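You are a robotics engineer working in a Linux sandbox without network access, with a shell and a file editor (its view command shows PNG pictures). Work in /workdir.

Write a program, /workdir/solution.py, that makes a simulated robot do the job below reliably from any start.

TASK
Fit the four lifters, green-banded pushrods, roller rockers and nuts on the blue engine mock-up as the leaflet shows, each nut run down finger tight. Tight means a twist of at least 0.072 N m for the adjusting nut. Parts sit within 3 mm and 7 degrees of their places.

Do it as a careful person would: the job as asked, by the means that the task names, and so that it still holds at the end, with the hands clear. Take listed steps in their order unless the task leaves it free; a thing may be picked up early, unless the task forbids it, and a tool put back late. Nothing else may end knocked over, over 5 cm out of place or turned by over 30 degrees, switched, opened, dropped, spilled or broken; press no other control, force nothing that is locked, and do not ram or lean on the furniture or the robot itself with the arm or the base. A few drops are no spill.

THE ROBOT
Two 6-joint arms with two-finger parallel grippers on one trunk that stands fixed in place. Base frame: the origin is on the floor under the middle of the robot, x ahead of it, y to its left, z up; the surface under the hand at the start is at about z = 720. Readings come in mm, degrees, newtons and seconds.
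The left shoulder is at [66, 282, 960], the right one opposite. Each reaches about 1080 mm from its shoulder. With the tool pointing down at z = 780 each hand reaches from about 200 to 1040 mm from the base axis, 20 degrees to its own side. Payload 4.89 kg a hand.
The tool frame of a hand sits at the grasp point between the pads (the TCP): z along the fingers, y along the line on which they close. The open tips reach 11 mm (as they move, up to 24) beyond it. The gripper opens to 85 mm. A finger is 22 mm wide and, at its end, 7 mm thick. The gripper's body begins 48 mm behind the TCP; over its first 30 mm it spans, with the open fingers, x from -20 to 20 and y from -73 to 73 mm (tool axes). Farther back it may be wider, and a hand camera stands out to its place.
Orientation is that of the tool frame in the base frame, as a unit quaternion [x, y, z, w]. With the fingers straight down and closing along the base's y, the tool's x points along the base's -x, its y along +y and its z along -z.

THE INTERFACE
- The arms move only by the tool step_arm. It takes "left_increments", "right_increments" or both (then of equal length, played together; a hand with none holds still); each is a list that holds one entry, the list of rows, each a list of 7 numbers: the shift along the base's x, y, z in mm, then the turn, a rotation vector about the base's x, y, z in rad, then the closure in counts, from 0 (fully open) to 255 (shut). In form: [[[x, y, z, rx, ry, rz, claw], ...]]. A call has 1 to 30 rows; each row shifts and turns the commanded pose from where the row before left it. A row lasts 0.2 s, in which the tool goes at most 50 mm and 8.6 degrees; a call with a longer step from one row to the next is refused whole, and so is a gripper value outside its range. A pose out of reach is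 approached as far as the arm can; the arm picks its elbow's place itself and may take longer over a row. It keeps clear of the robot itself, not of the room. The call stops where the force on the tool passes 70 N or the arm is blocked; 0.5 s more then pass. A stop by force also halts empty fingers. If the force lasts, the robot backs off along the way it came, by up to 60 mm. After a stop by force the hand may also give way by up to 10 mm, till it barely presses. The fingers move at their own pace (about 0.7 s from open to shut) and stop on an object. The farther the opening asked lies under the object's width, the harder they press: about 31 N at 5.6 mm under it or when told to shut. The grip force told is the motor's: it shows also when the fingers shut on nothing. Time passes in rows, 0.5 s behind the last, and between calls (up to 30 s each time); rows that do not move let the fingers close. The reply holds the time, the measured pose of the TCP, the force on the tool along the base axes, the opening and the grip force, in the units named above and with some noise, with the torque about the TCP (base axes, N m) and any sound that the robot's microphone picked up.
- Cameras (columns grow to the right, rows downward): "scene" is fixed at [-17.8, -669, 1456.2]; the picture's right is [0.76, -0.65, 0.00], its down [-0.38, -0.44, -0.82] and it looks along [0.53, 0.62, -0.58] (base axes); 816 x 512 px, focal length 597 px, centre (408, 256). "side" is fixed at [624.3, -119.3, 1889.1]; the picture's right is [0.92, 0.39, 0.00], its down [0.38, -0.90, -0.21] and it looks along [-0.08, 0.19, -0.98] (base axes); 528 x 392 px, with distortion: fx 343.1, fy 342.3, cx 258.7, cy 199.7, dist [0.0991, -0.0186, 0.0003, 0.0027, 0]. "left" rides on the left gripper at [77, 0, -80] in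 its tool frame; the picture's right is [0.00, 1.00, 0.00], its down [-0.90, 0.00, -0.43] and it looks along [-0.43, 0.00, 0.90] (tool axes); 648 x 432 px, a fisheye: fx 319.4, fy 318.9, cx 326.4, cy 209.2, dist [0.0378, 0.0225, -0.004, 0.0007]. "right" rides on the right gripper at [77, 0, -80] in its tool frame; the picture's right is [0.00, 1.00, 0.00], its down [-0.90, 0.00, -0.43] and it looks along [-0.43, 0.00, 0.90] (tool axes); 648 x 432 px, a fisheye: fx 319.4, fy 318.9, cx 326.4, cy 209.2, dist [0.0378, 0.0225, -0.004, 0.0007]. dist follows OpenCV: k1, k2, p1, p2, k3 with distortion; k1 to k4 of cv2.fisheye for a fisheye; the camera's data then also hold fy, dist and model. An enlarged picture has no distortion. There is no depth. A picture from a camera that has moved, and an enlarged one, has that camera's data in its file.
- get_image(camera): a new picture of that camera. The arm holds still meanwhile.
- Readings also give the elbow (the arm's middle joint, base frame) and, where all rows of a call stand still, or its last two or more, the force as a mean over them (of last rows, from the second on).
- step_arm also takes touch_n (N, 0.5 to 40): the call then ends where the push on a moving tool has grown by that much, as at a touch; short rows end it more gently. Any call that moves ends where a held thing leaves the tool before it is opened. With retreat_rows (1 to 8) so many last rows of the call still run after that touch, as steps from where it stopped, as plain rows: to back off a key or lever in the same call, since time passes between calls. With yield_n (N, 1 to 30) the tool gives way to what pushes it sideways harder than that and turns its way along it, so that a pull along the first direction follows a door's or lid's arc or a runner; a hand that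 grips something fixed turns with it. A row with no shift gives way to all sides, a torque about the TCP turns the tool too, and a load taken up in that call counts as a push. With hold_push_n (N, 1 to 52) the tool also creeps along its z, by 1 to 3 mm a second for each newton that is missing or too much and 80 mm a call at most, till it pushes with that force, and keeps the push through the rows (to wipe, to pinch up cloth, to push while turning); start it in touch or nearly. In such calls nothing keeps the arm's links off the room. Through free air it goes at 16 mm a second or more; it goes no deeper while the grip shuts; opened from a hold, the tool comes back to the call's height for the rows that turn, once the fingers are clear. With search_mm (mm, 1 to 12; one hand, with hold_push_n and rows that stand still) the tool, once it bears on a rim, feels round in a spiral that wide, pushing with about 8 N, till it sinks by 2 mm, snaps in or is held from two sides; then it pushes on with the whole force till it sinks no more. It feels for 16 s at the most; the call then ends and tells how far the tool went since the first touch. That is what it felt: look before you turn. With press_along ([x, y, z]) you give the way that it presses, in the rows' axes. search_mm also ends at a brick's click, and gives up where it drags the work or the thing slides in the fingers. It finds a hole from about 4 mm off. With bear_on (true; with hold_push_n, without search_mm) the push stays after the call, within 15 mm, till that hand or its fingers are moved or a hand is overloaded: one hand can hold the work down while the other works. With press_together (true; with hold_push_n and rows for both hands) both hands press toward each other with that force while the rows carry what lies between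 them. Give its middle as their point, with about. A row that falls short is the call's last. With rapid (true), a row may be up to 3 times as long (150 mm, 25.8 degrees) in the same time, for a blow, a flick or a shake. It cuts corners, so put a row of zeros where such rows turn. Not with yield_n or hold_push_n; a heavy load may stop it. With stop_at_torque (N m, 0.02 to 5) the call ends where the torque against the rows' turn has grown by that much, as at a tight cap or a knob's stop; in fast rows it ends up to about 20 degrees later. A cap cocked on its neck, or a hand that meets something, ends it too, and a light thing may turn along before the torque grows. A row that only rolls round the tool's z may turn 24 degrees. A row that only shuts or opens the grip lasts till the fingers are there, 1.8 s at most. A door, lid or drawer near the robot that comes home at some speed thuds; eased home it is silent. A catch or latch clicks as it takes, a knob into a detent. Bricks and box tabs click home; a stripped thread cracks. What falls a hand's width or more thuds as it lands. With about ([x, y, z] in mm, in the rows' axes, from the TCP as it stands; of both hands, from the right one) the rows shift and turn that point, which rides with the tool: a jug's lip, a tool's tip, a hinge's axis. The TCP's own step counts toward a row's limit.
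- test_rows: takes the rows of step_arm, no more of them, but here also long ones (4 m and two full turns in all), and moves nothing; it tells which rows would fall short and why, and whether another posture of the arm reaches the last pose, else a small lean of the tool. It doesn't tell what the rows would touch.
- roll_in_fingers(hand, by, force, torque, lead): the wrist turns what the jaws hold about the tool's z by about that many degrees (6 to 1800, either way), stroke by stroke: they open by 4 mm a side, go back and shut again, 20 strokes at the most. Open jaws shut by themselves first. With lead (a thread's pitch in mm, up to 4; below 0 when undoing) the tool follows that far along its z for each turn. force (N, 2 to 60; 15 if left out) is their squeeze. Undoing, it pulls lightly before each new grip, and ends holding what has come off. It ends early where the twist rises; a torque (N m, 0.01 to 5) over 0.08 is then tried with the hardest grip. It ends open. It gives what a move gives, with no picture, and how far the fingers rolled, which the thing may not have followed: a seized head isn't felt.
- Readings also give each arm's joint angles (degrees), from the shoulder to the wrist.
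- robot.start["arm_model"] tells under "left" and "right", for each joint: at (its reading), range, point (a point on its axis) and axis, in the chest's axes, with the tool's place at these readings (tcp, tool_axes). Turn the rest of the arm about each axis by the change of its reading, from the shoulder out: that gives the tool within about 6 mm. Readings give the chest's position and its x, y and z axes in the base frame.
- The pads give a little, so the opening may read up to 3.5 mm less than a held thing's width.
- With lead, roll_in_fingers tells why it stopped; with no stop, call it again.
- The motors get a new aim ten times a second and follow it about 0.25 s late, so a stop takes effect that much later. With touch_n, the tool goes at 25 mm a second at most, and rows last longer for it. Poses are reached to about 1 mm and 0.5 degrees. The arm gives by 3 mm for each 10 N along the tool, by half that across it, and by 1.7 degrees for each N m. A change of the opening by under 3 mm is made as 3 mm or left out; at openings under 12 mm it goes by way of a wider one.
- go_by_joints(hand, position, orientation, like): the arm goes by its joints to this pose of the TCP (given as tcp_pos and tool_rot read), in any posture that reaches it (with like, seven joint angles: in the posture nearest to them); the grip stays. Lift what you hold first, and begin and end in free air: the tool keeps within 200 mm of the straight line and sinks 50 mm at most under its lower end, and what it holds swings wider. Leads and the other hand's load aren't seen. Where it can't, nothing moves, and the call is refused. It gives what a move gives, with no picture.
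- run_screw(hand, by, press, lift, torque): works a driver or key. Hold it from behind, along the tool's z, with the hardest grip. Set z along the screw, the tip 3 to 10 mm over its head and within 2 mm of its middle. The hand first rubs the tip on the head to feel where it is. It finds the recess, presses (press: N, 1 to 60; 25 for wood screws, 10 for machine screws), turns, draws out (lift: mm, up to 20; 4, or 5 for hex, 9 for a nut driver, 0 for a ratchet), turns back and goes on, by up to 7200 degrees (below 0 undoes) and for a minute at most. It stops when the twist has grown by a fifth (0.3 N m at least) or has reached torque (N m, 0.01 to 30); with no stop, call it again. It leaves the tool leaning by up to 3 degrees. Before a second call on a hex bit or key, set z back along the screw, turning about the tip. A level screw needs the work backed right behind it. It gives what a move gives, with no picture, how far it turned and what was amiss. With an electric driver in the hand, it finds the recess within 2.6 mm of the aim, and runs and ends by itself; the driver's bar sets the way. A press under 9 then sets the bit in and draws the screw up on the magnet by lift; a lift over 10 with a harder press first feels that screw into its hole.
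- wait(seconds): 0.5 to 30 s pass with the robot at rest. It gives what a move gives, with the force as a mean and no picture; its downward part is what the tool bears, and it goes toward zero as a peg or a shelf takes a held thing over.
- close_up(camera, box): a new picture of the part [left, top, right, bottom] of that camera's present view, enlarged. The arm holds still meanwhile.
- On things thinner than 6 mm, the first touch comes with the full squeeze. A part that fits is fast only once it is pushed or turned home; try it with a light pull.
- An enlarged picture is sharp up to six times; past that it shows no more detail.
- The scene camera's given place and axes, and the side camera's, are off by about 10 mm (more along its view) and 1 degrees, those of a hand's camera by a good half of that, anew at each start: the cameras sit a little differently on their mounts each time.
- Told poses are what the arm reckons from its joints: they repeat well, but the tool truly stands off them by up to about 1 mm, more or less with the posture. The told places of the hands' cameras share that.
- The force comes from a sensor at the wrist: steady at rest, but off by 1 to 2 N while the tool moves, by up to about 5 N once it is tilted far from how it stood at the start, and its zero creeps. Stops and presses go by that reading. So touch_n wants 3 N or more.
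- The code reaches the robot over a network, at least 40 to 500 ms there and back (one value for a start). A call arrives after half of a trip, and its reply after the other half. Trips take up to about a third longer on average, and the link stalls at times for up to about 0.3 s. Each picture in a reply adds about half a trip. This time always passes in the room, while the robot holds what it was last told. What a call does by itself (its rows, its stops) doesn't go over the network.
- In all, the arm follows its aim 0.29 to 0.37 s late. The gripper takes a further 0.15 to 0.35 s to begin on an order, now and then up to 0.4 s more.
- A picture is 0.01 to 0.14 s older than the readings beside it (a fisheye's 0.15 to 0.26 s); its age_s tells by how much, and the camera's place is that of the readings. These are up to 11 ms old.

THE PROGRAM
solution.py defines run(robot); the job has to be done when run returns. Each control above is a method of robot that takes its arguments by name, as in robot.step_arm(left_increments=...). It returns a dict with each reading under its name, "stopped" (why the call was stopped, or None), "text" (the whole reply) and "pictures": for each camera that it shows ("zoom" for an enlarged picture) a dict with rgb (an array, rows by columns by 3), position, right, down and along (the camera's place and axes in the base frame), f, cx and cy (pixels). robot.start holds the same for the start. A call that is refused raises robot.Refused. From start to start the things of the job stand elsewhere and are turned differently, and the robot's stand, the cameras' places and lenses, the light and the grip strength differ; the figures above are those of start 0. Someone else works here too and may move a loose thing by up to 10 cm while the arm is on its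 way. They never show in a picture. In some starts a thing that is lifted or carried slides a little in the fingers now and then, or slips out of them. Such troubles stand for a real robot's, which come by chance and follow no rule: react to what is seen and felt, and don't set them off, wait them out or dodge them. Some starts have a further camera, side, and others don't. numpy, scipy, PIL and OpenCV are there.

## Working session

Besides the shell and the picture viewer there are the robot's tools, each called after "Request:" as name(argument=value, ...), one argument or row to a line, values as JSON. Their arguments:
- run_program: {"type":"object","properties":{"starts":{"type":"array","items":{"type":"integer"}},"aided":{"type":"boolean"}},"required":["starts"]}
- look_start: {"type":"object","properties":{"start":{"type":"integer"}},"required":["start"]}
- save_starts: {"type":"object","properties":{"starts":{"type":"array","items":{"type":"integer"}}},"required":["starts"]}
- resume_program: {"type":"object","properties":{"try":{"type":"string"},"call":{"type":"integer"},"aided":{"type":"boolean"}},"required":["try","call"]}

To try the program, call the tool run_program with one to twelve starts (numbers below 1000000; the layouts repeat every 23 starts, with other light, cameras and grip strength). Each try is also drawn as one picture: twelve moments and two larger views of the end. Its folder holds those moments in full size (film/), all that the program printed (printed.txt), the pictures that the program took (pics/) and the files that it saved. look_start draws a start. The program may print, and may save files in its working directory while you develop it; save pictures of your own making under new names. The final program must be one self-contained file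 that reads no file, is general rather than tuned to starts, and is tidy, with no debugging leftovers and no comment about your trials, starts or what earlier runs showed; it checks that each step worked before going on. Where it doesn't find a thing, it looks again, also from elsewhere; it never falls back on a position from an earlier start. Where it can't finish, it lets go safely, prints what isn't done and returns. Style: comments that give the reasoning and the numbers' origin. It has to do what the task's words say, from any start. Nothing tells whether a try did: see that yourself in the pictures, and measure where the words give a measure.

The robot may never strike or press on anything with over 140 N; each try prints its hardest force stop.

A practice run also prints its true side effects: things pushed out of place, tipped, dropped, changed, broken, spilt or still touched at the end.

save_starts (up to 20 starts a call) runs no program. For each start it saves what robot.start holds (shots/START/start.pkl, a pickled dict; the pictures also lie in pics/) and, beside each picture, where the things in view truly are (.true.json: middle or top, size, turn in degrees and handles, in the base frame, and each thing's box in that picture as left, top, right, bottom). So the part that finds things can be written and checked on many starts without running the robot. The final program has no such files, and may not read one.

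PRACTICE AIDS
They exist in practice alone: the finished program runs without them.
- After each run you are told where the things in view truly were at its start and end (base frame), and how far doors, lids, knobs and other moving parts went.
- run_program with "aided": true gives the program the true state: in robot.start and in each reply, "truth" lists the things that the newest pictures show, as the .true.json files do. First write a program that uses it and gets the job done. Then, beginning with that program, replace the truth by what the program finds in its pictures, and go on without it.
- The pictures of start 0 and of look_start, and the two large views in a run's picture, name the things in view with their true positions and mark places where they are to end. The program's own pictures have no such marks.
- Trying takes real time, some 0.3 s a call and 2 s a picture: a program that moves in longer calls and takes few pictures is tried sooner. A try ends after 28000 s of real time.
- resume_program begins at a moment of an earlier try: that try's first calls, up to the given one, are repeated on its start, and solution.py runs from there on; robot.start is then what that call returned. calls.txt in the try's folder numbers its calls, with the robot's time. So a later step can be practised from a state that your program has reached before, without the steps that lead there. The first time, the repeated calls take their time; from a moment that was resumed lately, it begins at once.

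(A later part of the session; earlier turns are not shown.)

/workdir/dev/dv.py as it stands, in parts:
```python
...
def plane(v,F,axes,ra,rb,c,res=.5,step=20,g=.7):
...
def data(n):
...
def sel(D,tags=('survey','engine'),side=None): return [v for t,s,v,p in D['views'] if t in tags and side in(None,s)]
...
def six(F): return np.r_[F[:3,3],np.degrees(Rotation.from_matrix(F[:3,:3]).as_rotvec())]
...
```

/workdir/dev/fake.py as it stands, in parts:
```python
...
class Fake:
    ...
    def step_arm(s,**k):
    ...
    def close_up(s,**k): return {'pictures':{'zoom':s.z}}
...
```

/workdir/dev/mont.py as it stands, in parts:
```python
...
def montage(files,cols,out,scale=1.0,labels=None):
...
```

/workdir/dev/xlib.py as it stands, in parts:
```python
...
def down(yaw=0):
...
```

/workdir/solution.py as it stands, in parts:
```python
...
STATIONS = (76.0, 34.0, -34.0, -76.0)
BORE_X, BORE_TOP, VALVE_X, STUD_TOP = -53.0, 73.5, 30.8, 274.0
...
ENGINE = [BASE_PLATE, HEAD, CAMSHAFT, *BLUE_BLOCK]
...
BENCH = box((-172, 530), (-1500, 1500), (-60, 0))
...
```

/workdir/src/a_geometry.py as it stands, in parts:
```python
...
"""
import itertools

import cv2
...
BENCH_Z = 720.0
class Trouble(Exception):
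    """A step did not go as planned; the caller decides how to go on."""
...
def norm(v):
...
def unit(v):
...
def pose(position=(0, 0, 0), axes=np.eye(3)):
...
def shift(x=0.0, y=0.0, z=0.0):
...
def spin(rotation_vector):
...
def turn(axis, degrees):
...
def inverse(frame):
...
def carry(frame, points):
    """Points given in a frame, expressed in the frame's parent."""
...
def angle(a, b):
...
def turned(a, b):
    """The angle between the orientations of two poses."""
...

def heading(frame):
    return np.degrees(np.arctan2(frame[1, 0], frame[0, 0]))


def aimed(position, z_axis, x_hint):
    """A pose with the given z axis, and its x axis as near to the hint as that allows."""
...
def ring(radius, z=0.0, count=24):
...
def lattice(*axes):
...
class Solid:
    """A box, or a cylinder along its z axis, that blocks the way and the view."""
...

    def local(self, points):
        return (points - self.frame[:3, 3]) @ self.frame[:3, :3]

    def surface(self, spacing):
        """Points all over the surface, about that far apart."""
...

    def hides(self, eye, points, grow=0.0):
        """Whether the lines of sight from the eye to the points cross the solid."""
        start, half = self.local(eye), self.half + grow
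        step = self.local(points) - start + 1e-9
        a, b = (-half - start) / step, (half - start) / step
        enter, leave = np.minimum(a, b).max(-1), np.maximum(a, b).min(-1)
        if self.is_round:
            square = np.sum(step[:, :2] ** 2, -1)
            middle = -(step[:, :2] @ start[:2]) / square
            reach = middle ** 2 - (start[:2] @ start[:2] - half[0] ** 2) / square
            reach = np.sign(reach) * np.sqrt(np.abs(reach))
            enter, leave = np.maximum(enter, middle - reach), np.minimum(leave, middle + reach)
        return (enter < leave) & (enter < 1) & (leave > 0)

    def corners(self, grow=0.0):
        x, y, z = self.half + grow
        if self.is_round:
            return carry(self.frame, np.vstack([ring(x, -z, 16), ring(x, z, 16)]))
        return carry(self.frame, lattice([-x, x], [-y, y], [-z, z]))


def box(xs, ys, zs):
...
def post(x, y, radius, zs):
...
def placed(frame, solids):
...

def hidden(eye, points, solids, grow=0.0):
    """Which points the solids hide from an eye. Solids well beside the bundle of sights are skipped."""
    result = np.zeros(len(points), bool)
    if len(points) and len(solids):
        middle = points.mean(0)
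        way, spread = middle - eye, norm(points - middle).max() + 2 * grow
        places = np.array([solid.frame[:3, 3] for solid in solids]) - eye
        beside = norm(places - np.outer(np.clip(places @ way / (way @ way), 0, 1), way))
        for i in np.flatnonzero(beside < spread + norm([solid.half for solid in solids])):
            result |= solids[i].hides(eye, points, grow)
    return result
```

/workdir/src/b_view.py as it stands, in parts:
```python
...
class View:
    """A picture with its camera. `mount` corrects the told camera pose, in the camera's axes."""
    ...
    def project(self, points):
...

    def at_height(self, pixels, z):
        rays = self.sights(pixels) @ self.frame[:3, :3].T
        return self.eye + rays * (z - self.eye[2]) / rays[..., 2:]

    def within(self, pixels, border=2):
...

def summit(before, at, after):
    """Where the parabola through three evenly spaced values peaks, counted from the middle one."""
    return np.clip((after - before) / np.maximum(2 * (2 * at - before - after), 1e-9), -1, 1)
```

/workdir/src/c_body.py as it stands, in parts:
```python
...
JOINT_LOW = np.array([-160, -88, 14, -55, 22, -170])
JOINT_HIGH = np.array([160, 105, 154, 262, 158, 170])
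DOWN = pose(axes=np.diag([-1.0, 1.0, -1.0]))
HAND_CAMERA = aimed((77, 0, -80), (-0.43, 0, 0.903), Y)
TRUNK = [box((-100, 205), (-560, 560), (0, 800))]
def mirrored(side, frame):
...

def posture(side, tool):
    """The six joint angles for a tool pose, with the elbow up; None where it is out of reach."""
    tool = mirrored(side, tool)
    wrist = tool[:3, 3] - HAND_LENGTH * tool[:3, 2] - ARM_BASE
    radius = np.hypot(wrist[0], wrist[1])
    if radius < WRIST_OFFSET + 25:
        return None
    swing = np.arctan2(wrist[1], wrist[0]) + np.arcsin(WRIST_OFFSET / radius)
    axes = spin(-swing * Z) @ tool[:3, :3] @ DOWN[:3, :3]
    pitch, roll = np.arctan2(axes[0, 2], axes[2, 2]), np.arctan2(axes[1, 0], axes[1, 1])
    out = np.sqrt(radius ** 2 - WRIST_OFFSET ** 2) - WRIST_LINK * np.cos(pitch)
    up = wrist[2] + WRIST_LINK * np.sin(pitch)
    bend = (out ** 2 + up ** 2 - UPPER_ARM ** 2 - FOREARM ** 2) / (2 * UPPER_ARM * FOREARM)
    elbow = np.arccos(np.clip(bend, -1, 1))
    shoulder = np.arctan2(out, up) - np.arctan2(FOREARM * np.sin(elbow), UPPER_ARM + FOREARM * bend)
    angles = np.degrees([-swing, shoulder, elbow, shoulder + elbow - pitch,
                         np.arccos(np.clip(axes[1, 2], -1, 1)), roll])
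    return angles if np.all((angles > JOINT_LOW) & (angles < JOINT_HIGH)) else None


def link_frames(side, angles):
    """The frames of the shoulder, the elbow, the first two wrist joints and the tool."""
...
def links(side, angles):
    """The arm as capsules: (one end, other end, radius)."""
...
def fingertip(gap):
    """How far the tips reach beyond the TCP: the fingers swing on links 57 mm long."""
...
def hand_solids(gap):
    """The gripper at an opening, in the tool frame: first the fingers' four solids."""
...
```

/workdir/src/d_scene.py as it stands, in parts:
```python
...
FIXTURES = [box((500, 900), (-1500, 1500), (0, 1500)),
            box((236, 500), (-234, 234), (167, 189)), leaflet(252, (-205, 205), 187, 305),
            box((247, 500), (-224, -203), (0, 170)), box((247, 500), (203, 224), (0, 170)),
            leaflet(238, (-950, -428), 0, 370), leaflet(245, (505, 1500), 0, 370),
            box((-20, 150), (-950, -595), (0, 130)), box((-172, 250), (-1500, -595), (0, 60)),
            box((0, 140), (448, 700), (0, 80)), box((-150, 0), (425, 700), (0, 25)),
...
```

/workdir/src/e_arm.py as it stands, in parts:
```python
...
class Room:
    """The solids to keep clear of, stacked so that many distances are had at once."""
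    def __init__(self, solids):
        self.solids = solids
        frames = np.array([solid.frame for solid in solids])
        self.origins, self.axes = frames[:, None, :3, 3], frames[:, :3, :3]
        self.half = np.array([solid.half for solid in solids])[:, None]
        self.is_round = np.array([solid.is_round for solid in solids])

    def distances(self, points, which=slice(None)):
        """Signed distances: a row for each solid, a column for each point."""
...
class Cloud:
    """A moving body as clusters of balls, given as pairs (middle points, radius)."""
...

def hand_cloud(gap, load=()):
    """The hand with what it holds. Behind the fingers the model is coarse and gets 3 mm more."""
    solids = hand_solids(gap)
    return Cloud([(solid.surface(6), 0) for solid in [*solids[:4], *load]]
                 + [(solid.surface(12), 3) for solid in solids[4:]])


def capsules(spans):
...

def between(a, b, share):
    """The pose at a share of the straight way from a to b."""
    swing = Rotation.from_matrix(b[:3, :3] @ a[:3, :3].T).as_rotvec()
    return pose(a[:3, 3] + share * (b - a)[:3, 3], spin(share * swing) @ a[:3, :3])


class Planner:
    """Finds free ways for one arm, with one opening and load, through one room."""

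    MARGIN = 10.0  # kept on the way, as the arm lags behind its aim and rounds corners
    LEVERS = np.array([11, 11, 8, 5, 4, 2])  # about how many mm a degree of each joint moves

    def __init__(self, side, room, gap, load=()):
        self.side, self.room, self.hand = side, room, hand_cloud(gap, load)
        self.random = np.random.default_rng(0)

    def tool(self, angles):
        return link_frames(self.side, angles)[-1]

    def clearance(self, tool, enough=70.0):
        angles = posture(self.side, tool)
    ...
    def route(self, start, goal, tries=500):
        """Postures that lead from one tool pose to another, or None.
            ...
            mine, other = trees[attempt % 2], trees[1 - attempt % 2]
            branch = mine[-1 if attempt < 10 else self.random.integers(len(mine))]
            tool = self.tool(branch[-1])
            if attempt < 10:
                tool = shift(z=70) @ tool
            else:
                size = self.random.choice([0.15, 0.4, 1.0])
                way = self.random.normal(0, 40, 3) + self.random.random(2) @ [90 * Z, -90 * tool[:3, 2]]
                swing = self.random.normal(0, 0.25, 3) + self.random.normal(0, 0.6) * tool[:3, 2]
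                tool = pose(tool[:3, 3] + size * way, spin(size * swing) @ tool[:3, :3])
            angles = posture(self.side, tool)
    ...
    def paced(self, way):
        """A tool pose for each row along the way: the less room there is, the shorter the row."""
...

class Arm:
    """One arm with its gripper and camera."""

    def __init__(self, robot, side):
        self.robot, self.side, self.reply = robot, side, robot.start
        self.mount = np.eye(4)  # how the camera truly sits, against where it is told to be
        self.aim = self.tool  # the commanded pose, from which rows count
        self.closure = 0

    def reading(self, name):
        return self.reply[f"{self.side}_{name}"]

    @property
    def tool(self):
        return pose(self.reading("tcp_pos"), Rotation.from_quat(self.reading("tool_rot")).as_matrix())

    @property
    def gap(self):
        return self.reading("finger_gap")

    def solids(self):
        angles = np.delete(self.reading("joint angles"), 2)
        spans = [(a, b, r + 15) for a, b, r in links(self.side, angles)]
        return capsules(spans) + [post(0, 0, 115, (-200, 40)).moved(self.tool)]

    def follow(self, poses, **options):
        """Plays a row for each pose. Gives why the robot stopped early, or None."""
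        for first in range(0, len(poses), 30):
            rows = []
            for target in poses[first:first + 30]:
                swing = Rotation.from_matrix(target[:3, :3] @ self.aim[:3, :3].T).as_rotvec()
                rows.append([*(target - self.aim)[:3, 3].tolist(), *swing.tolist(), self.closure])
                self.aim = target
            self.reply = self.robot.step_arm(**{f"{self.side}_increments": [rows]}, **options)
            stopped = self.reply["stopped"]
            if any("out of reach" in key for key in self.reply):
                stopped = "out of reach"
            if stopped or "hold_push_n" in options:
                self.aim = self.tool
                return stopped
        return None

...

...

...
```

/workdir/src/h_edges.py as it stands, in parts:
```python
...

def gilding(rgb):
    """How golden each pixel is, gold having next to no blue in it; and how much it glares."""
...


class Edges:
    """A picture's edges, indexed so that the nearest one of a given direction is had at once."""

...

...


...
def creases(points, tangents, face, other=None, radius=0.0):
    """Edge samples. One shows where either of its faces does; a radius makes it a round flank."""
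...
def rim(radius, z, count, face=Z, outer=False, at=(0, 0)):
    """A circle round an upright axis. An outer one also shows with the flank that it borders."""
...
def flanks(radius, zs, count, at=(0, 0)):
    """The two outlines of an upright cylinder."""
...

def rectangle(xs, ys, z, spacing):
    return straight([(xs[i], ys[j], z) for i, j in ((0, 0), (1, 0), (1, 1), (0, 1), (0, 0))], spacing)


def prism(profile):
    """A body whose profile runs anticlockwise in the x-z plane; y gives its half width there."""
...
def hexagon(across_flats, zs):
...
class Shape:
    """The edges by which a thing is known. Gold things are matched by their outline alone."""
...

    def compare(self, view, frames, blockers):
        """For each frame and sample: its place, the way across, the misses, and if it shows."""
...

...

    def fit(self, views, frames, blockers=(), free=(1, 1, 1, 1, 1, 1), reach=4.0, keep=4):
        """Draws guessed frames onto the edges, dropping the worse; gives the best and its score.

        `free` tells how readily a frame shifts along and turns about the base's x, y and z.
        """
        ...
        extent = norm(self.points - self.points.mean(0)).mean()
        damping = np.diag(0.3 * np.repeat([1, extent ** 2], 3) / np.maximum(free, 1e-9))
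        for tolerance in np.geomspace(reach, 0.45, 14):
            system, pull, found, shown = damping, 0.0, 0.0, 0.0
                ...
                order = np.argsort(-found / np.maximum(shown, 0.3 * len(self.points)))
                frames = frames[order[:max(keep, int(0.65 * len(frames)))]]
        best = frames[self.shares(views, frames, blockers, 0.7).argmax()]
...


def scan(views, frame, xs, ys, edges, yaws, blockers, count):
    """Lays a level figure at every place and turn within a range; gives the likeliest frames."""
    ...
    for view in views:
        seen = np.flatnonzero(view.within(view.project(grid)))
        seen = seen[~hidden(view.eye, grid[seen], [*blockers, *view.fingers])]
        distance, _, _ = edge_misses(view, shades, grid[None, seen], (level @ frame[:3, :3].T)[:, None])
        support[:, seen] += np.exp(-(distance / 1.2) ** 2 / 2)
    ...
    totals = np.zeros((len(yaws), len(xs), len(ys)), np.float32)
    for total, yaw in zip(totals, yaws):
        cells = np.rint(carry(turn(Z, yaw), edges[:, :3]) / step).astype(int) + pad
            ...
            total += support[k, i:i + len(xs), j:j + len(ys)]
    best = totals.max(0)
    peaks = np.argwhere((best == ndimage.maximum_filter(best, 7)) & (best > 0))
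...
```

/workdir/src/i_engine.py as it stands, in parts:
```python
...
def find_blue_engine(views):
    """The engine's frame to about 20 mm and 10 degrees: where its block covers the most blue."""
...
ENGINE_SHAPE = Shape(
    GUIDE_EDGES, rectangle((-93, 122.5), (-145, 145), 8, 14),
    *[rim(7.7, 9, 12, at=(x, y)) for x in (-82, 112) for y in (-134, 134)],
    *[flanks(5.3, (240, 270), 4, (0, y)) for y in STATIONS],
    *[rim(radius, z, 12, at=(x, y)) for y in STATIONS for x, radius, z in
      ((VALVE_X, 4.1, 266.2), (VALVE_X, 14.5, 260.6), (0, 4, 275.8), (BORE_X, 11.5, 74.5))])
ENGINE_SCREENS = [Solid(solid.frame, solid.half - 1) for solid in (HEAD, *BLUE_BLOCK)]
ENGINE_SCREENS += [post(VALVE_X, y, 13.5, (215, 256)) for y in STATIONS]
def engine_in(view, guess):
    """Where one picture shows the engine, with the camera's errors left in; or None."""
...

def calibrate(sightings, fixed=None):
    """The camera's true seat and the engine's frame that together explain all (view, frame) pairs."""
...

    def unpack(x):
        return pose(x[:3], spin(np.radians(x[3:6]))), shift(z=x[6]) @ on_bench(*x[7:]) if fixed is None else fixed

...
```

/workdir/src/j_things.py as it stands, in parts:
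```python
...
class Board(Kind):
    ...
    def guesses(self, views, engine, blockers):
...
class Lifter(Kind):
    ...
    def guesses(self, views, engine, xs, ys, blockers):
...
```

```bash
cd /workdir && cat > tmp/t3.py <<'E'
exec(open('dev/dv.py').read())
D=data(12);E=D['T'];V=sel(D,('survey',),'left')[:6];B=placed(E,ENGINE_SCREENS)
F,sc=STAND.shape.fit(V,STAND.guesses(V,E,B),B,(1,1,0,0,0,1));print(sc,[t for t in D['truth'] if 'rod' in t['name']][0])
S=Shape(flanks(4,(-55,80),20));ims=[]
for h in ROD_HOLES:
    G,sc=S.fit(V,[F@shift(*h)@shift(z=20)@pose(axes=spin(r))@shift(z=68.5) for r in ring(.03,0,8)],B,(1,1,0,1,1,0));print(six(G),sc)
    for v in (V[1],V[3]):
        H=aimed(G[:3,3],G[:3,2],v.eye-G[:3,3]);ims.append(plane(v,H,(1,2),(-12,12),(-70,110),0,.2,10))
montage(ims,12,'tmp/a.png')
E
python tmp/t3.py; ls runs/008_start0/*.pkl | xargs -n1 basename | tr '\n' ' '
```

```text
0.8151332674582457 {'name': 'green-banded pushrod', 'centre': [652.0, 247.0, 809.0], 'size': [8.0, 8.0, 169.0], 'yaw': -87.0, 'tilt': 2, 'foot_top_z': [724.0, 893.0]}
[657.2  150.68 808.47  -0.61   1.6    2.48] 0.7497414025061608
[655.29 198.54 808.47  -0.47   0.77   2.46] 0.7828764765440257
[653.29 246.82 808.47  -0.76   0.96   2.46] 0.871674674555125
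[722.22 153.62 808.47  -0.99   1.19   2.46] 0.8231136382460759
[720.45 201.7  808.47  -0.98   1.19   2.42] 0.8513621421911669
[718.4  249.5  808.47  -0.32   1.51   2.49] 0.7650368469892947
lif_above.pkl lif_in.pkl lif_own.pkl lif_side.pkl rod_above.pkl rod_done.pkl rod_lean.pkl rod_own.pkl rod_pre.pkl rod_side.pkl rod_side2.pkl rod_side3.pkl rod_side4.pkl 
```

View /workdir/tmp/a.png

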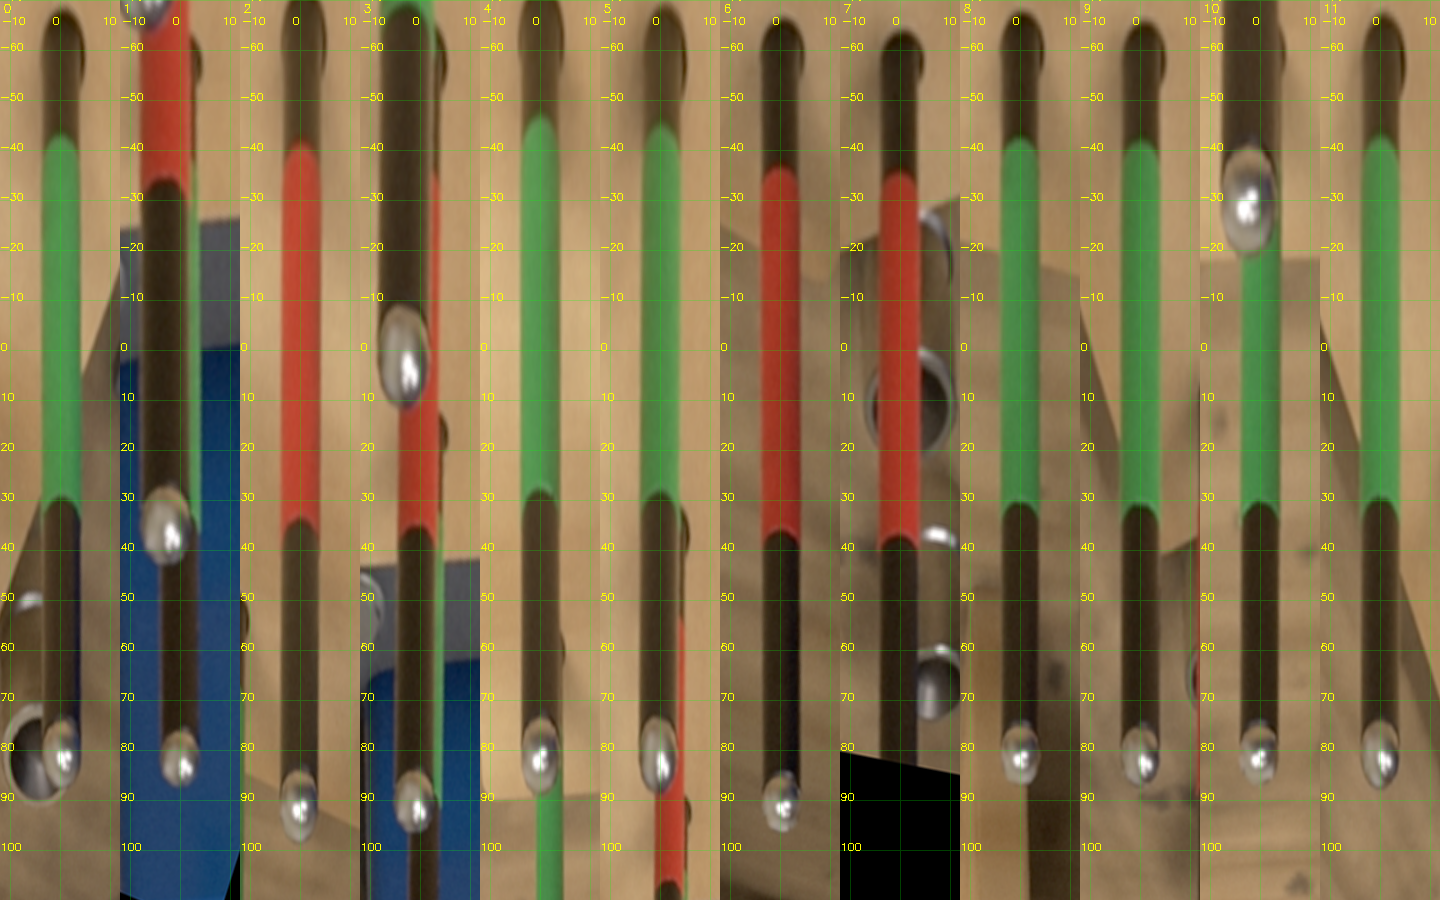

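```bash
cd /workdir && python - <<'E'
s=open('src/a_geometry.py').read()
s=s.replace("import itertools\n","import functools\nimport itertools\nfrom collections import namedtuple\n")
s=s.replace('''    def local(self, points):''','''    def grown(self, by):
        return Solid(self.frame, np.maximum(self.half + by, 0.1), self.is_round)

    def local(self, points):''')
s=s.replace("def hides(self, eye, points, grow=0.0)","def hides(self, eye, points)").replace("self.local(eye), self.half + grow","self.local(eye), self.half")
s=s.replace("def corners(self, grow=0.0)","def corners(self)").replace("x, y, z = self.half + grow","x, y, z = self.half")
s=s.replace("solids, grow=0.0)","solids)").replace(" + 2 * grow","").replace("hides(eye, points, grow)","hides(eye, points)")
open('src/a_geometry.py','w').write(s.rstrip()+'\n')

s=open('src/b_view.py').read()
a=s.index('    def at_height');b=s.index('def summit')
s=s[:a]+'''    def within(self, pixels):
        return np.all((pixels >= 2) & (pixels <= self.size - 3), -1)

    def shows(self, points, screens):
        """The indices of the points that are in the picture and not hidden."""
        seen = np.flatnonzero(self.within(self.project(points)))
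        return seen[~hidden(self.eye, points[seen], [*screens, *self.fingers])]

    def colours(self, points):
        u, v = np.rint(self.project(points)).astype(int).T
        return np.float32(cv2.blur(self.rgb, (3, 3))[v, u])


'''+s[b:]
open('src/b_view.py','w').write('\n\n'+s.lstrip('\n'))

s=open('src/h_edges.py').read()
a=s.index('def gilding');b=s.index('class Edges')
s=s[:a]+'''def golden(rgb):
    """From 0 to 1. Gold has next to no blue in it, while wood has over half as much as green."""
    r, g, b = np.moveaxis(rgb, -1, 0)
    return np.clip((0.52 - (b + 2) / (g + 1)) / 0.3, 0, 1) * (r > 0.8 * g)


def green(rgb):
    r, g, b = np.moveaxis(rgb, -1, 0)
    return (g > 1.1 * r + 3) & (g > 1.2 * b + 3)


def red(rgb):
    r, g, b = np.moveaxis(rgb, -1, 0)
    return (r > 2.2 * g + 5) & (r > 2.2 * b + 5)


def gilding(rgb):
    """How golden each pixel is, and how much it glares: gold turns white where it mirrors a lamp."""
    rgb = cv2.GaussianBlur(np.float32(rgb), (0, 0), 1)
    return np.dstack([golden(rgb), np.clip((rgb[..., 1] - 170) / 120, 0, 1)])


def tint(colour, views, points, screens):
    """For each point, the share of the pictures showing it in which it has that colour."""
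    total, looks = np.zeros(len(points)), np.full(len(points), 0.3)
    for view in views:
        seen = view.shows(points, screens)
        total[seen] += colour(view.colours(points[seen]))
        looks[seen] += 1
    return total / looks


'''+s[b:]
s=s.replace('''        seen = np.flatnonzero(view.within(view.project(grid)))
        seen = seen[~hidden(view.eye, grid[seen], [*blockers, *view.fingers])]
''','''        seen = view.shows(grid, blockers)
''')
a=s.index('    for total, yaw in zip(totals');b=s.index('    best = totals.max(0)')
s=s[:a]+'''    # Summing the roots of its four sides favours a whole figure over one long straight edge.
    lengthwise = np.abs(edges[:, 3]) > np.abs(edges[:, 4])
    sides = 2 * lengthwise + (np.where(lengthwise, edges[:, 1], edges[:, 0]) > 0)
    for total, yaw in zip(totals, yaws):
        cells = np.rint(carry(turn(Z, yaw), edges[:, :3]) / step).astype(int) + pad
        cells[:, 2] = np.abs(carry(turn(Z, yaw), edges[:, 3:6]) @ level.T).argmax(1)
        for side in (cells[sides == k] for k in range(4)):
            backing = sum(support[k, i:i + len(xs), j:j + len(ys)] for i, j, k in side)
            total += np.sqrt(np.maximum(backing, 0) / len(side))
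'''+s[b:]
s=s.replace('''free=(1, 1, 1, 1, 1, 1), reach=4.0, keep=4):''','''reach=4.0, free=(1, 1, 1, 1, 1, 1), axes=np.eye(3)):''').replace("max(keep, int","max(4, int")
s=s.replace("`free` tells how readily a frame shifts along and turns about the base's x, y and z.","`free` tells whether a frame may shift along and turn about each of the axes.")
s=s.replace('''        damping = np.diag(0.3 * np.repeat([1, extent ** 2], 3) / np.maximum(free, 1e-9))
''','''        both = np.kron(np.eye(2), axes)
        damping = both * (0.3 * np.repeat([1, extent ** 2], 3) / np.maximum(free, 1e-7)) @ both.T
''').replace('blockers','screens')
s=s.replace('''def rectangle(''','''def dome(radius, z):
    """The outline of a ball at the end of a rod."""
    tangents = ring(1, 0, 12)
    return creases(np.tile(z * Z, (12, 1)), tangents, np.cross(tangents, z * Z), radius=radius)


def rectangle(''')
open('src/h_edges.py','w').write(s)

s=open('src/i_engine.py').read()
s=s.replace("Solid(solid.frame, solid.half - 1)","solid.grown(-1)").replace("calibrate(sightings, fixed=None)","calibrate(sightings)").replace(" if fixed is None else fixed","")
open('src/i_engine.py','w').write(s)

s=open('src/c_body.py').read()
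s=s.replace("def posture(side, tool):","def posture(side, tool, reserve=0.0):").replace("(angles > JOINT_LOW) & (angles < JOINT_HIGH)","(angles > JOINT_LOW + reserve) & (angles < JOINT_HIGH - reserve)")
open('src/c_body.py','w').write(s)

s=open('src/e_arm.py').read()
s=s.replace('''def hand_cloud(gap, load=()):''','''@functools.lru_cache(64)
def hand_cloud(gap, load):''').replace("hand_cloud(gap, load)\n","hand_cloud(gap, tuple(load))\n").replace("        self.random = np.random.default_rng(0)\n","").replace('''of each joint moves
''','''of each joint moves
    random = np.random.default_rng(0)
''').replace("        self.solids = solids\n","")
s=s.replace('''def between(''','''def arm_solids(side, angles):
    """An arm as the other one must keep clear of it."""
    hand = post(0, 0, 115, (-200, 40)).moved(link_frames(side, angles)[-1])
    return [hand, *capsules([(a, b, r + 15) for a, b, r in links(side, angles)])]


def between(''')
a=s.index('class Arm:')
s=s[:a]+'''class Arm:
    """One arm with its gripper and camera."""

    def __init__(self, robot, side):
        self.robot, self.side, self.reply = robot, side, robot.start
        self.mount = np.eye(4)  # how the camera truly sits, against where it is told to be
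        self.engine = None  # the engine's frame as this arm reckons it
        self.aim = self.tool  # the commanded pose, from which rows count
        self.closure = 0
        self.rest = mirrored(side, shift(300, 600, 1230) @ DOWN)  # high up, outside its own shoulder

    def reading(self, name):
        return self.reply[f"{self.side}_{name}"]

    @property
    def tool(self):
        return pose(self.reading("tcp_pos"), Rotation.from_quat(self.reading("tool_rot")).as_matrix())

    @property
    def gap(self):
        return self.reading("finger_gap")

    @property
    def angles(self):
        return np.delete(self.reading("joint angles"), 2)  # the third of the seven never turns

    def follow(self, poses, **options):
        """Plays a row for each pose. Gives why the robot stopped early, or None."""
        for first in range(0, len(poses), 30):
            batch = poses[first:first + 30]
            rows = [[*(b - a)[:3, 3].tolist(), *swing(a, b).tolist(), self.closure]
                    for a, b in zip([self.aim, *batch], batch)]
            self.reply = self.robot.step_arm(**{f"{self.side}_increments": [rows]}, **options)
            self.aim, stopped = batch[-1], self.reply["stopped"]
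            if any("out of reach" in key for key in self.reply):
                stopped = "out of reach"
            if stopped or "hold_push_n" in options:
                self.aim = self.tool
                return stopped
        return None

    def travel(self, poses):
        stopped = self.follow(poses + poses[-1:] * 2)  # two still rows let the arm come to rest
        if stopped:
            raise Trouble(f"the {self.side} arm stopped on its way: {stopped}")

    def line(self, goal, stride):
        count = int((norm((goal - self.aim)[:3, 3]) + 1.5 * turned(goal, self.aim)) / stride) + 1
        return [between(self.aim, goal, (k + 1) / count) for k in range(count)]

    def slide(self, goal):
        self.travel(self.line(goal, 7))

    def feel(self, goal):
        """Goes straight toward a pose till something is touched; 4 N is just over the noise."""
        return self.follow(self.line(goal, 3), touch_n=4)

    def trim(self, goal):
        """Goes to a pose more exactly than the 1 mm to which the arm does by itself."""
        self.slide(goal)
        for _ in range(5):
            miss = (goal - self.tool)[:3, 3]
            if norm(miss) < 0.4:
                break
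            self.travel([shift(*0.7 * miss) @ self.aim])

    def search_down(self, width):
        """Lets the robot feel round in a spiral till the held part sinks."""
        self.follow([self.aim] * 5, hold_push_n=8, search_mm=width, press_along=[0, 0, -1])

    def set_gap(self, gap):
        closure = int(np.clip(round(3 * (85 - gap)), 0, 255))
        if closure != self.closure or abs(gap - self.gap) > 3:
            self.closure = closure
            self.follow([self.aim])

    def roll(self, **options):
        self.reply = self.robot.roll_in_fingers(hand=self.side, **options)
        self.aim, self.closure = self.tool, round(3 * (85 - self.gap))
        return self.reply["stopped"]

    def picture(self, point, width):
        """An enlarged picture that shows so many mm around a point."""
        camera = self.robot.start["pictures"][self.side]
        q = carry(inverse(self.tool @ HAND_CAMERA @ self.mount), point)
        middle = (camera["cx"], camera["cy"]) + camera["f"] * unit(q[:2]) * np.radians(angle(q, Z))
        half = np.clip(camera["f"] * np.arctan(width / 2 / norm(q)), 50, 200)
        middle = np.clip(middle, half, np.array(camera["rgb"].shape[1::-1]) - half)
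        corners = [int(value) for value in (*(middle - half), *(middle + half))]
        view = View(self.robot.close_up(camera=self.side, box=corners)["pictures"]["zoom"], self.mount)
        view.fingers = placed(self.tool, hand_solids(self.gap)[:8])
        return view
'''
s=s.replace('''    swing = Rotation.from_matrix(b[:3, :3] @ a[:3, :3].T).as_rotvec()
    return pose(a[:3, 3] + share * (b - a)[:3, 3], spin(share * swing) @ a[:3, :3])''','''    return pose(a[:3, 3] + share * (b - a)[:3, 3], spin(share * swing(a, b)) @ a[:3, :3])''')
s=s.replace("swing = self.random","twist = self.random").replace("spin(size * swing)","spin(size * twist)")
open('src/e_arm.py','w').write(s)
s=open('src/a_geometry.py').read()
s=s.replace('''def heading(''','''def swing(a, b):
    """The rotation vector that turns one pose's axes into another's."""
    return Rotation.from_matrix(b[:3, :3] @ a[:3, :3].T).as_rotvec()


def heading(''')
open('src/a_geometry.py','w').write(s)
s=open('src/c_body.py').read()
s=s.replace("swing = np.arctan2","slew = np.arctan2").replace("-swing","-slew")
open('src/c_body.py','w').write(s)
s=open('dev/dv.py').read()
s+='''
View.scale=lambda self,p:self.focal[0]/max((p-self.eye)@self.frame[:3,2],1.)
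'''
open('dev/dv.py','w').write(s)
E
cat > src/j_things.py <<'E'


# ------------------------------------------------------------------------------ the loose things

# What a search goes by: pictures, what hides things in them, and a patch in the engine's frame
# with the heights at which something may lie there.
Search = namedtuple("Search", "views screens engine xs ys floors")
# A tool pose in a part's frame, the width there, a mark for its drawbacks, and if it can fit the part.
Grip = namedtuple("Grip", "tool width cost final")


def scanned(search, edges, yaws, count):
    return scan(search.views, search.engine, search.xs, search.ys, edges, yaws, search.screens, count)


class Board:
    """A wooden board that stands loose beside the engine, somewhere within a span of y."""

    def __init__(self, name, ys, width, top, marks, fittings=()):
        self.name, self.ys, self.middle = name, ys, top * Z
        self.solids = [box((-130, 130), (-width / 2, width / 2), (0, top)), *fittings]
        edges = np.vstack([rectangle((-130, 130), (-width / 2, width / 2), top, 12), *marks])
        self.shape, self.figure = Shape(edges), edges[edges[:, 2] == top]

    def locate(self, views, engine, screens):
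        frames = scan(views, engine, (-240, 300), self.ys, self.figure, np.arange(-45, 46, 1.5), screens, 6)
        return self.shape.fit(views, frames, screens, free=(1, 1, 0, 0, 0, 1))


ROD_HOLES = lattice([35, 100], [-48, 0, 48], [0])
PEGS = ([(-95, y, 4, 19) for y in (-54, -18, 18, 54)]
        + [(x, y, radius, top) for x in (-5, 85) for y in (-35, 35) for radius, top in ((5, 32), (8, 20))])
STAND = Board("pushrod stand", (110, 470), 140, 30,
              [rim(12, 30, 12, at=at) for at in lattice([-100, -45], [-28, 28])])
PEG_BOARD = Board("peg board", (-470, -110), 150, 10,
                  [rim(radius, top, 8, at=(x, y)) for x, y, radius, top in PEGS],
                  [post(x, y, radius, (10, top)) for x, y, radius, top in PEGS])
PUMP_TRAY = Board("pump tray", (-640, -330), 150, 18,
                  [rim(8, 20, 8, at=(107, y)) for y in (-55, -18, 18, 55)],
                  [box((-108, -90), (-55, 55), (18, 50)), box((-58, -12), (-62, 62), (18, 60)),
                   box((28, 52), (-56, 52), (18, 40)), box((98, 116), (-66, 66), (18, 28))])


def round_grip(width, height, tilt, overlap, deepest):
    """A tool pose on a round part, tilted from its axis; a positive tilt has the camera on top.

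    The pads, 22 mm wide, reach beyond the axis by the overlap, so that they bear on the part
    around the given height and still clear what it lies on.
    """
    sin, cos = np.sin(np.radians(tilt)) + 1e-9, np.cos(np.radians(tilt)) + 1e-9
    inset = min(11, overlap / abs(2 * cos))
    depth = min(deepest, (overlap - inset * abs(cos)) / abs(sin))
    aside = (inset - 11) * np.sign(sin * cos)
    return shift(z=height) @ turn(Y, tilt) @ DOWN @ shift(aside, 0, depth - fingertip(width))


def lying(search, half, z, count):
    """Guesses for a round part on its side: either way round, level or propped up at one end."""
    outline = rectangle((-half[0], half[0]), (-half[1], half[1]), z, 4)
    for frame in scanned(search, outline, np.arange(0, 180, 6), count):
        yield [frame @ shift(z=z + lift) @ turn(Y, end + slope) for end in (90, -90)
               for slope, lift in ((0, 0), (15, 3), (-15, 3), (30, 6), (-30, 6))]


class Part:
    """A kind of part to be fitted; the defaults are those of the round ones.

    `seat` is its frame when fitted at y = 0 of the engine. `way` lists its frames there from where
    it is let go out to free air, and at `entry` mm above the second of these it can first touch.
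    `rests` are the ways to set it down, and `turns` the turns that leave it unchanged.
    """

    middle = np.zeros(3)
    turns = [turn(Z, degrees) for degrees in range(0, 360, 15)]
    is_steady = True  # whether it may be lifted off at a slant

    def fit(self, views, frames, screens):
        """The best frame; the other way round is tried too, as the two ends look much alike."""
        frame, _ = self.shape.fit(views, frames, screens)
        others = [frame @ turn(X, end) @ turn(Z, roll) @ shift(z=along)
                  for end in (0, 180) for roll in (0, 30) for along in (-1.5, 1.5)]
        return self.shape.fit(views, [frame, *others], screens, reach=2.5)

    def is_tinted(self, views, frame, screens):
        """Whether the colours allow it: steel is neither golden nor banded."""
        axis = carry(frame, lattice([0], [0], np.arange(-16, 17, 4)))
        return all(tint(colour, views, axis, screens).mean() < 0.4 for colour in (golden, green, red))


class Lifter(Part):
    """Its z axis points out of the cup."""

    name, solids = "lifter", [post(0, 0, 11, (-25, 25))]
    shape = Shape(rim(8.9, 25, 24), rim(10.8, 25, 24, Z, True), rim(10.8, -25, 16, -Z, True),
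                  flanks(11, (2, 24), 6), flanks(11, (-24, -9), 4),
                  rim(10.9, -8.3, 14, 0 * Z, True), rim(10.9, 1.4, 10, 0 * Z, True))
    seat = shift(BORE_X, 0, 71)
    way, entry = [shift(BORE_X, 0, z) for z in (75, 75, 95, 116)], 29
    rests = [shift(z=25), shift(z=11) @ turn(Y, 90)]
    # The head overhangs the bores, so the hand has to lean away from it by 30 degrees or more.
    grips = [Grip(round_grip(22, height, tilt, overlap, 5 if abs(tilt) < 50 else 8), 22,
                  abs(abs(tilt) - 40) / 40 + 8 / overlap, height > 0 and 30 <= abs(tilt) <= 90)
             for tilt in (0, 15, -15, 30, -30, 38, -38, *range(45, 316, 15)) for height in (17, 0, -15)
             for overlap in (20, 9, 6.5) for tilt in [(tilt + 180) % 360 - 180]]

    def guesses(self, search):
        for floor in search.floors:
            end = np.vstack([rim(radius, floor + 50, 16) for radius in (8.9, 10.8)])
            for frame in scanned(search, end, [0], 6):
                yield [frame @ shift(z=floor + 50) @ turn(axis, lean) @ shift(z=-25)
                       for axis, lean in ((X, 0), (X, 15), (X, -15), (Y, 15), (Y, -15))]
            yield from lying(search, (25, 11.3), floor + 11, 6)


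class Rod(Part):
    """A pushrod, alike at both ends. Its foot's ball rests 1 mm under the rim of the lifter's cup."""

    is_steady = False
    seat, *way = [shift(BORE_X, 0, 95 + lift) @ turn(Y, lean) @ shift(z=80.5)
                  for lift, lean in ((0, 11), (0, 9.5), (0, 0), (22, 0))]
    entry, rests = 8, [shift(z=4) @ turn(Y, 90)]
    # A rod that lies flat is gripped with the whole edge of the pads, or it would swivel.
    grips = [Grip(round_grip(8, 74, tilt, 22, 10), 8, abs(tilt) / 15, True) for tilt in range(-45, 46, 15)]
    grips += [Grip(round_grip(8, height, side * tilt, 2.6, 10), 8, 5 + (90 - tilt) / 10 - height / 30, True)
              for height in (60, 25, 0) for side in (1, -1) for tilt in (90, 80, 70, 55)]

    def __init__(self, name, length, colour):
        self.name, self.half, self.colour = name, length / 2, colour
        self.turns = Part.turns + [way @ turn(X, 180) for way in Part.turns]
        self.solids = [post(0, 0, 4, (-self.half, self.half))]
        self.shape = Shape(flanks(4, (7 - self.half, self.half - 7), 22),
                           *[rim(4, end * 36, 8, 0 * Z, True) for end in (1, -1)],
                           *[dome(4, end * (self.half - 4)) for end in (1, -1)])

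    def fit(self, views, frames, screens):
        frame, _ = self.shape.fit(views, frames, screens)
        return self.shape.fit(views, [frame @ shift(z=along) for along in range(-30, 31, 3)], screens, 2.5)

    def is_tinted(self, views, frame, screens):
        band = carry(frame, lattice([0], [0], np.arange(-28, 29, 4)))
        return np.percentile(tint(self.colour, views, band, screens), 70) > 0.5

    def in_stand(self, hole):
        """Guesses for a rod in a hole of the stand: it stands 4 mm up, and leans by 2 degrees."""
        return [hole @ shift(z=18) @ pose(axes=spin(lean)) @ shift(z=self.half - 14) for lean in ring(0.03, 0, 6)]

    def guesses(self, search):
        """Wherever two pictures show a band: each puts it on a plane, and the planes cross in it."""
        bands = []
        for view in search.views:
            mask = self.colour(cv2.GaussianBlur(np.float32(view.rgb), (0, 0), 1.5))
            count, labels, stats, _ = cv2.connectedComponentsWithStats(np.uint8(mask))
            for label in np.flatnonzero(stats[1:, cv2.CC_STAT_AREA] > 150) + 1:
                sights = view.sights(np.argwhere(labels == label)[:, ::-1]) @ view.frame[:3, :3].T
                bands.append((view.eye, unit(sights.mean(0)), np.linalg.eigh(sights.T @ sights)[1][:, 0]))
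        for (eye, sight, plane), (eye2, sight2, plane2) in itertools.combinations(bands, 2):
            if angle(sight, sight2) > 8 and norm(np.cross(plane, plane2)) > 0.12:
                far, far2 = np.linalg.lstsq(np.column_stack([sight, -sight2]), eye2 - eye, rcond=None)[0]
                middle = eye + far * sight
                if far > 100 and norm(eye2 + far2 * sight2 - middle) < 12 and -15 < middle[2] - BENCH_Z < 300:
                    along = unit(np.cross(plane, plane2))
                    middle = np.linalg.solve([plane, plane2, along], [plane @ eye, plane2 @ eye2, along @ middle])
                    yield [aimed(middle, along, plane)]


class Rocker(Part):
    """Its frame lies in the pivot, with z along the stud's hole and x toward the roller."""

    name, middle, turns = "rocker", np.array([2.3, 0, 7.3]), [np.eye(4)]
    solids = [Solid(turn(X, 90), (15.7, 15.7, 13), True),
              Solid(shift(31, 0, 19.3) @ turn(X, 90), (7.2, 7.2, 9.3), True),
              box((10, 30), (-10, 10), (11, 29)), box((-34, -12), (-9, 9), (1, 9)),
              box((-26, 24), (-12, 12), (8, 23)).moved(turn(Y, -21))]
    shape = Shape(prism([(-34, 8.5, 6.7), (-33.8, 8.5, 2.8), (-20.6, 10.4, -2.5), (-14.4, 12.3, -7),
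                         (-9.6, 12.4, -12.8), (-3, 12.4, -15.8), (3, 12.4, -15.8), (9.6, 12.4, -12.8),
                         (14.4, 12.4, -7), (15.9, 12.4, 0), (16.5, 11.6, 7.3), (21, 9.4, 11),
                         (31, 9.4, 12), (36, 9.4, 14), (38.3, 9.4, 19.6), (35.4, 9.4, 25.6), (27, 9.4, 29),
                         (20.3, 9.6, 30.1), (14.3, 12, 29.6), (-8.7, 12.2, 21.7), (-28, 9.8, 12.4)]),
                  *[creases(ring(9, 12.8 * side, 10)[:, [0, 2, 1]], ring(1, 0, 10)[:, [1, 2, 0]] * (1, 1, -1),
                            side * Y, 0 * Y) for side in (1, -1)], channels=gilding)
    seat = shift(z=253.6)
    way, entry = [shift(z=z) for z in (253.6, 253.6, 280, 304)], 39
    # Set on its boss a little nose down, it rolls on until the roller bears too.
    rests = [shift(z=15.7 + abs(roll) / 5) @ turn(X, roll) @ turn(Y, 18) for roll in (0, 12, -12)]
    rests += [shift(z=13) @ turn(X, roll) for roll in (90, -90)]
    # It is fitted by the pivot's caps. One on its side is taken by its ends, or by back and boss.
    grips = [Grip(turn(Y, tilt) @ turn(Z, way) @ DOWN @ shift(z=depth - fingertip(26)), 26,
                  abs(tilt + 30) / 30 + (way == 0) + 3 / depth, abs(tilt) <= 105)
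             for tilt in range(-180, 180, 15) for way in (180, 0) for depth in (6, 2)]
    grips += [Grip(shift(*at) @ turn(Y, slope) @ turn(X, tilt) @ turn(Z, way) @ DOWN @ shift(z=5 - fingertip(width)),
                   width, 3, False)
              for at, slope, width in (((2, 0, 12.8), -12.7, 73.7), ((-1.4, 0, 3.5), 69, 39))
              for tilt in range(-180, 180, 10) for way in (90, -90)]
    ways = [turn(Z, yaw) @ way @ shift(-2.3, 0, -7.3) for yaw in range(0, 360, 20) for way in
            (turn(Y, 45), turn(Y, 20), turn(Y, -25), turn(X, 80), turn(X, -80), turn(Y, 200))]

    def fit(self, views, frames, screens):
        """Fits twice, the second time trying every way to lie around the middle first found."""
        frame, _ = self.shape.fit(views, frames, screens, reach=9)
        others = [pose(carry(frame, self.middle)) @ way for way in self.ways]
        return self.shape.fit(views, [shift(z=z) @ frame for z in (-8, -4, 0, 4, 8)] + others, screens, reach=5)

    def is_tinted(self, views, frame, screens):
        return tint(golden, views, carry(frame, lattice([-25, -10, 10, 25], [-7, 7], [12])), screens).mean() > 0.25

    def guesses(self, search):
        """Wherever all pictures show gold a little above a floor."""
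        xs, ys = np.arange(*search.xs, 4), np.arange(*search.ys, 4)
        grid = carry(search.engine, lattice(xs, ys, np.add(search.floors, 18)))
        gold = tint(golden, search.views, grid, search.screens).reshape(len(xs), len(ys), -1)
        gold = ndimage.gaussian_filter(gold ** 2, (3.3, 3.3, 0), mode="constant")
        peaks = (gold == ndimage.maximum_filter(gold, (7, 7, 3))) & (gold > 0.08)
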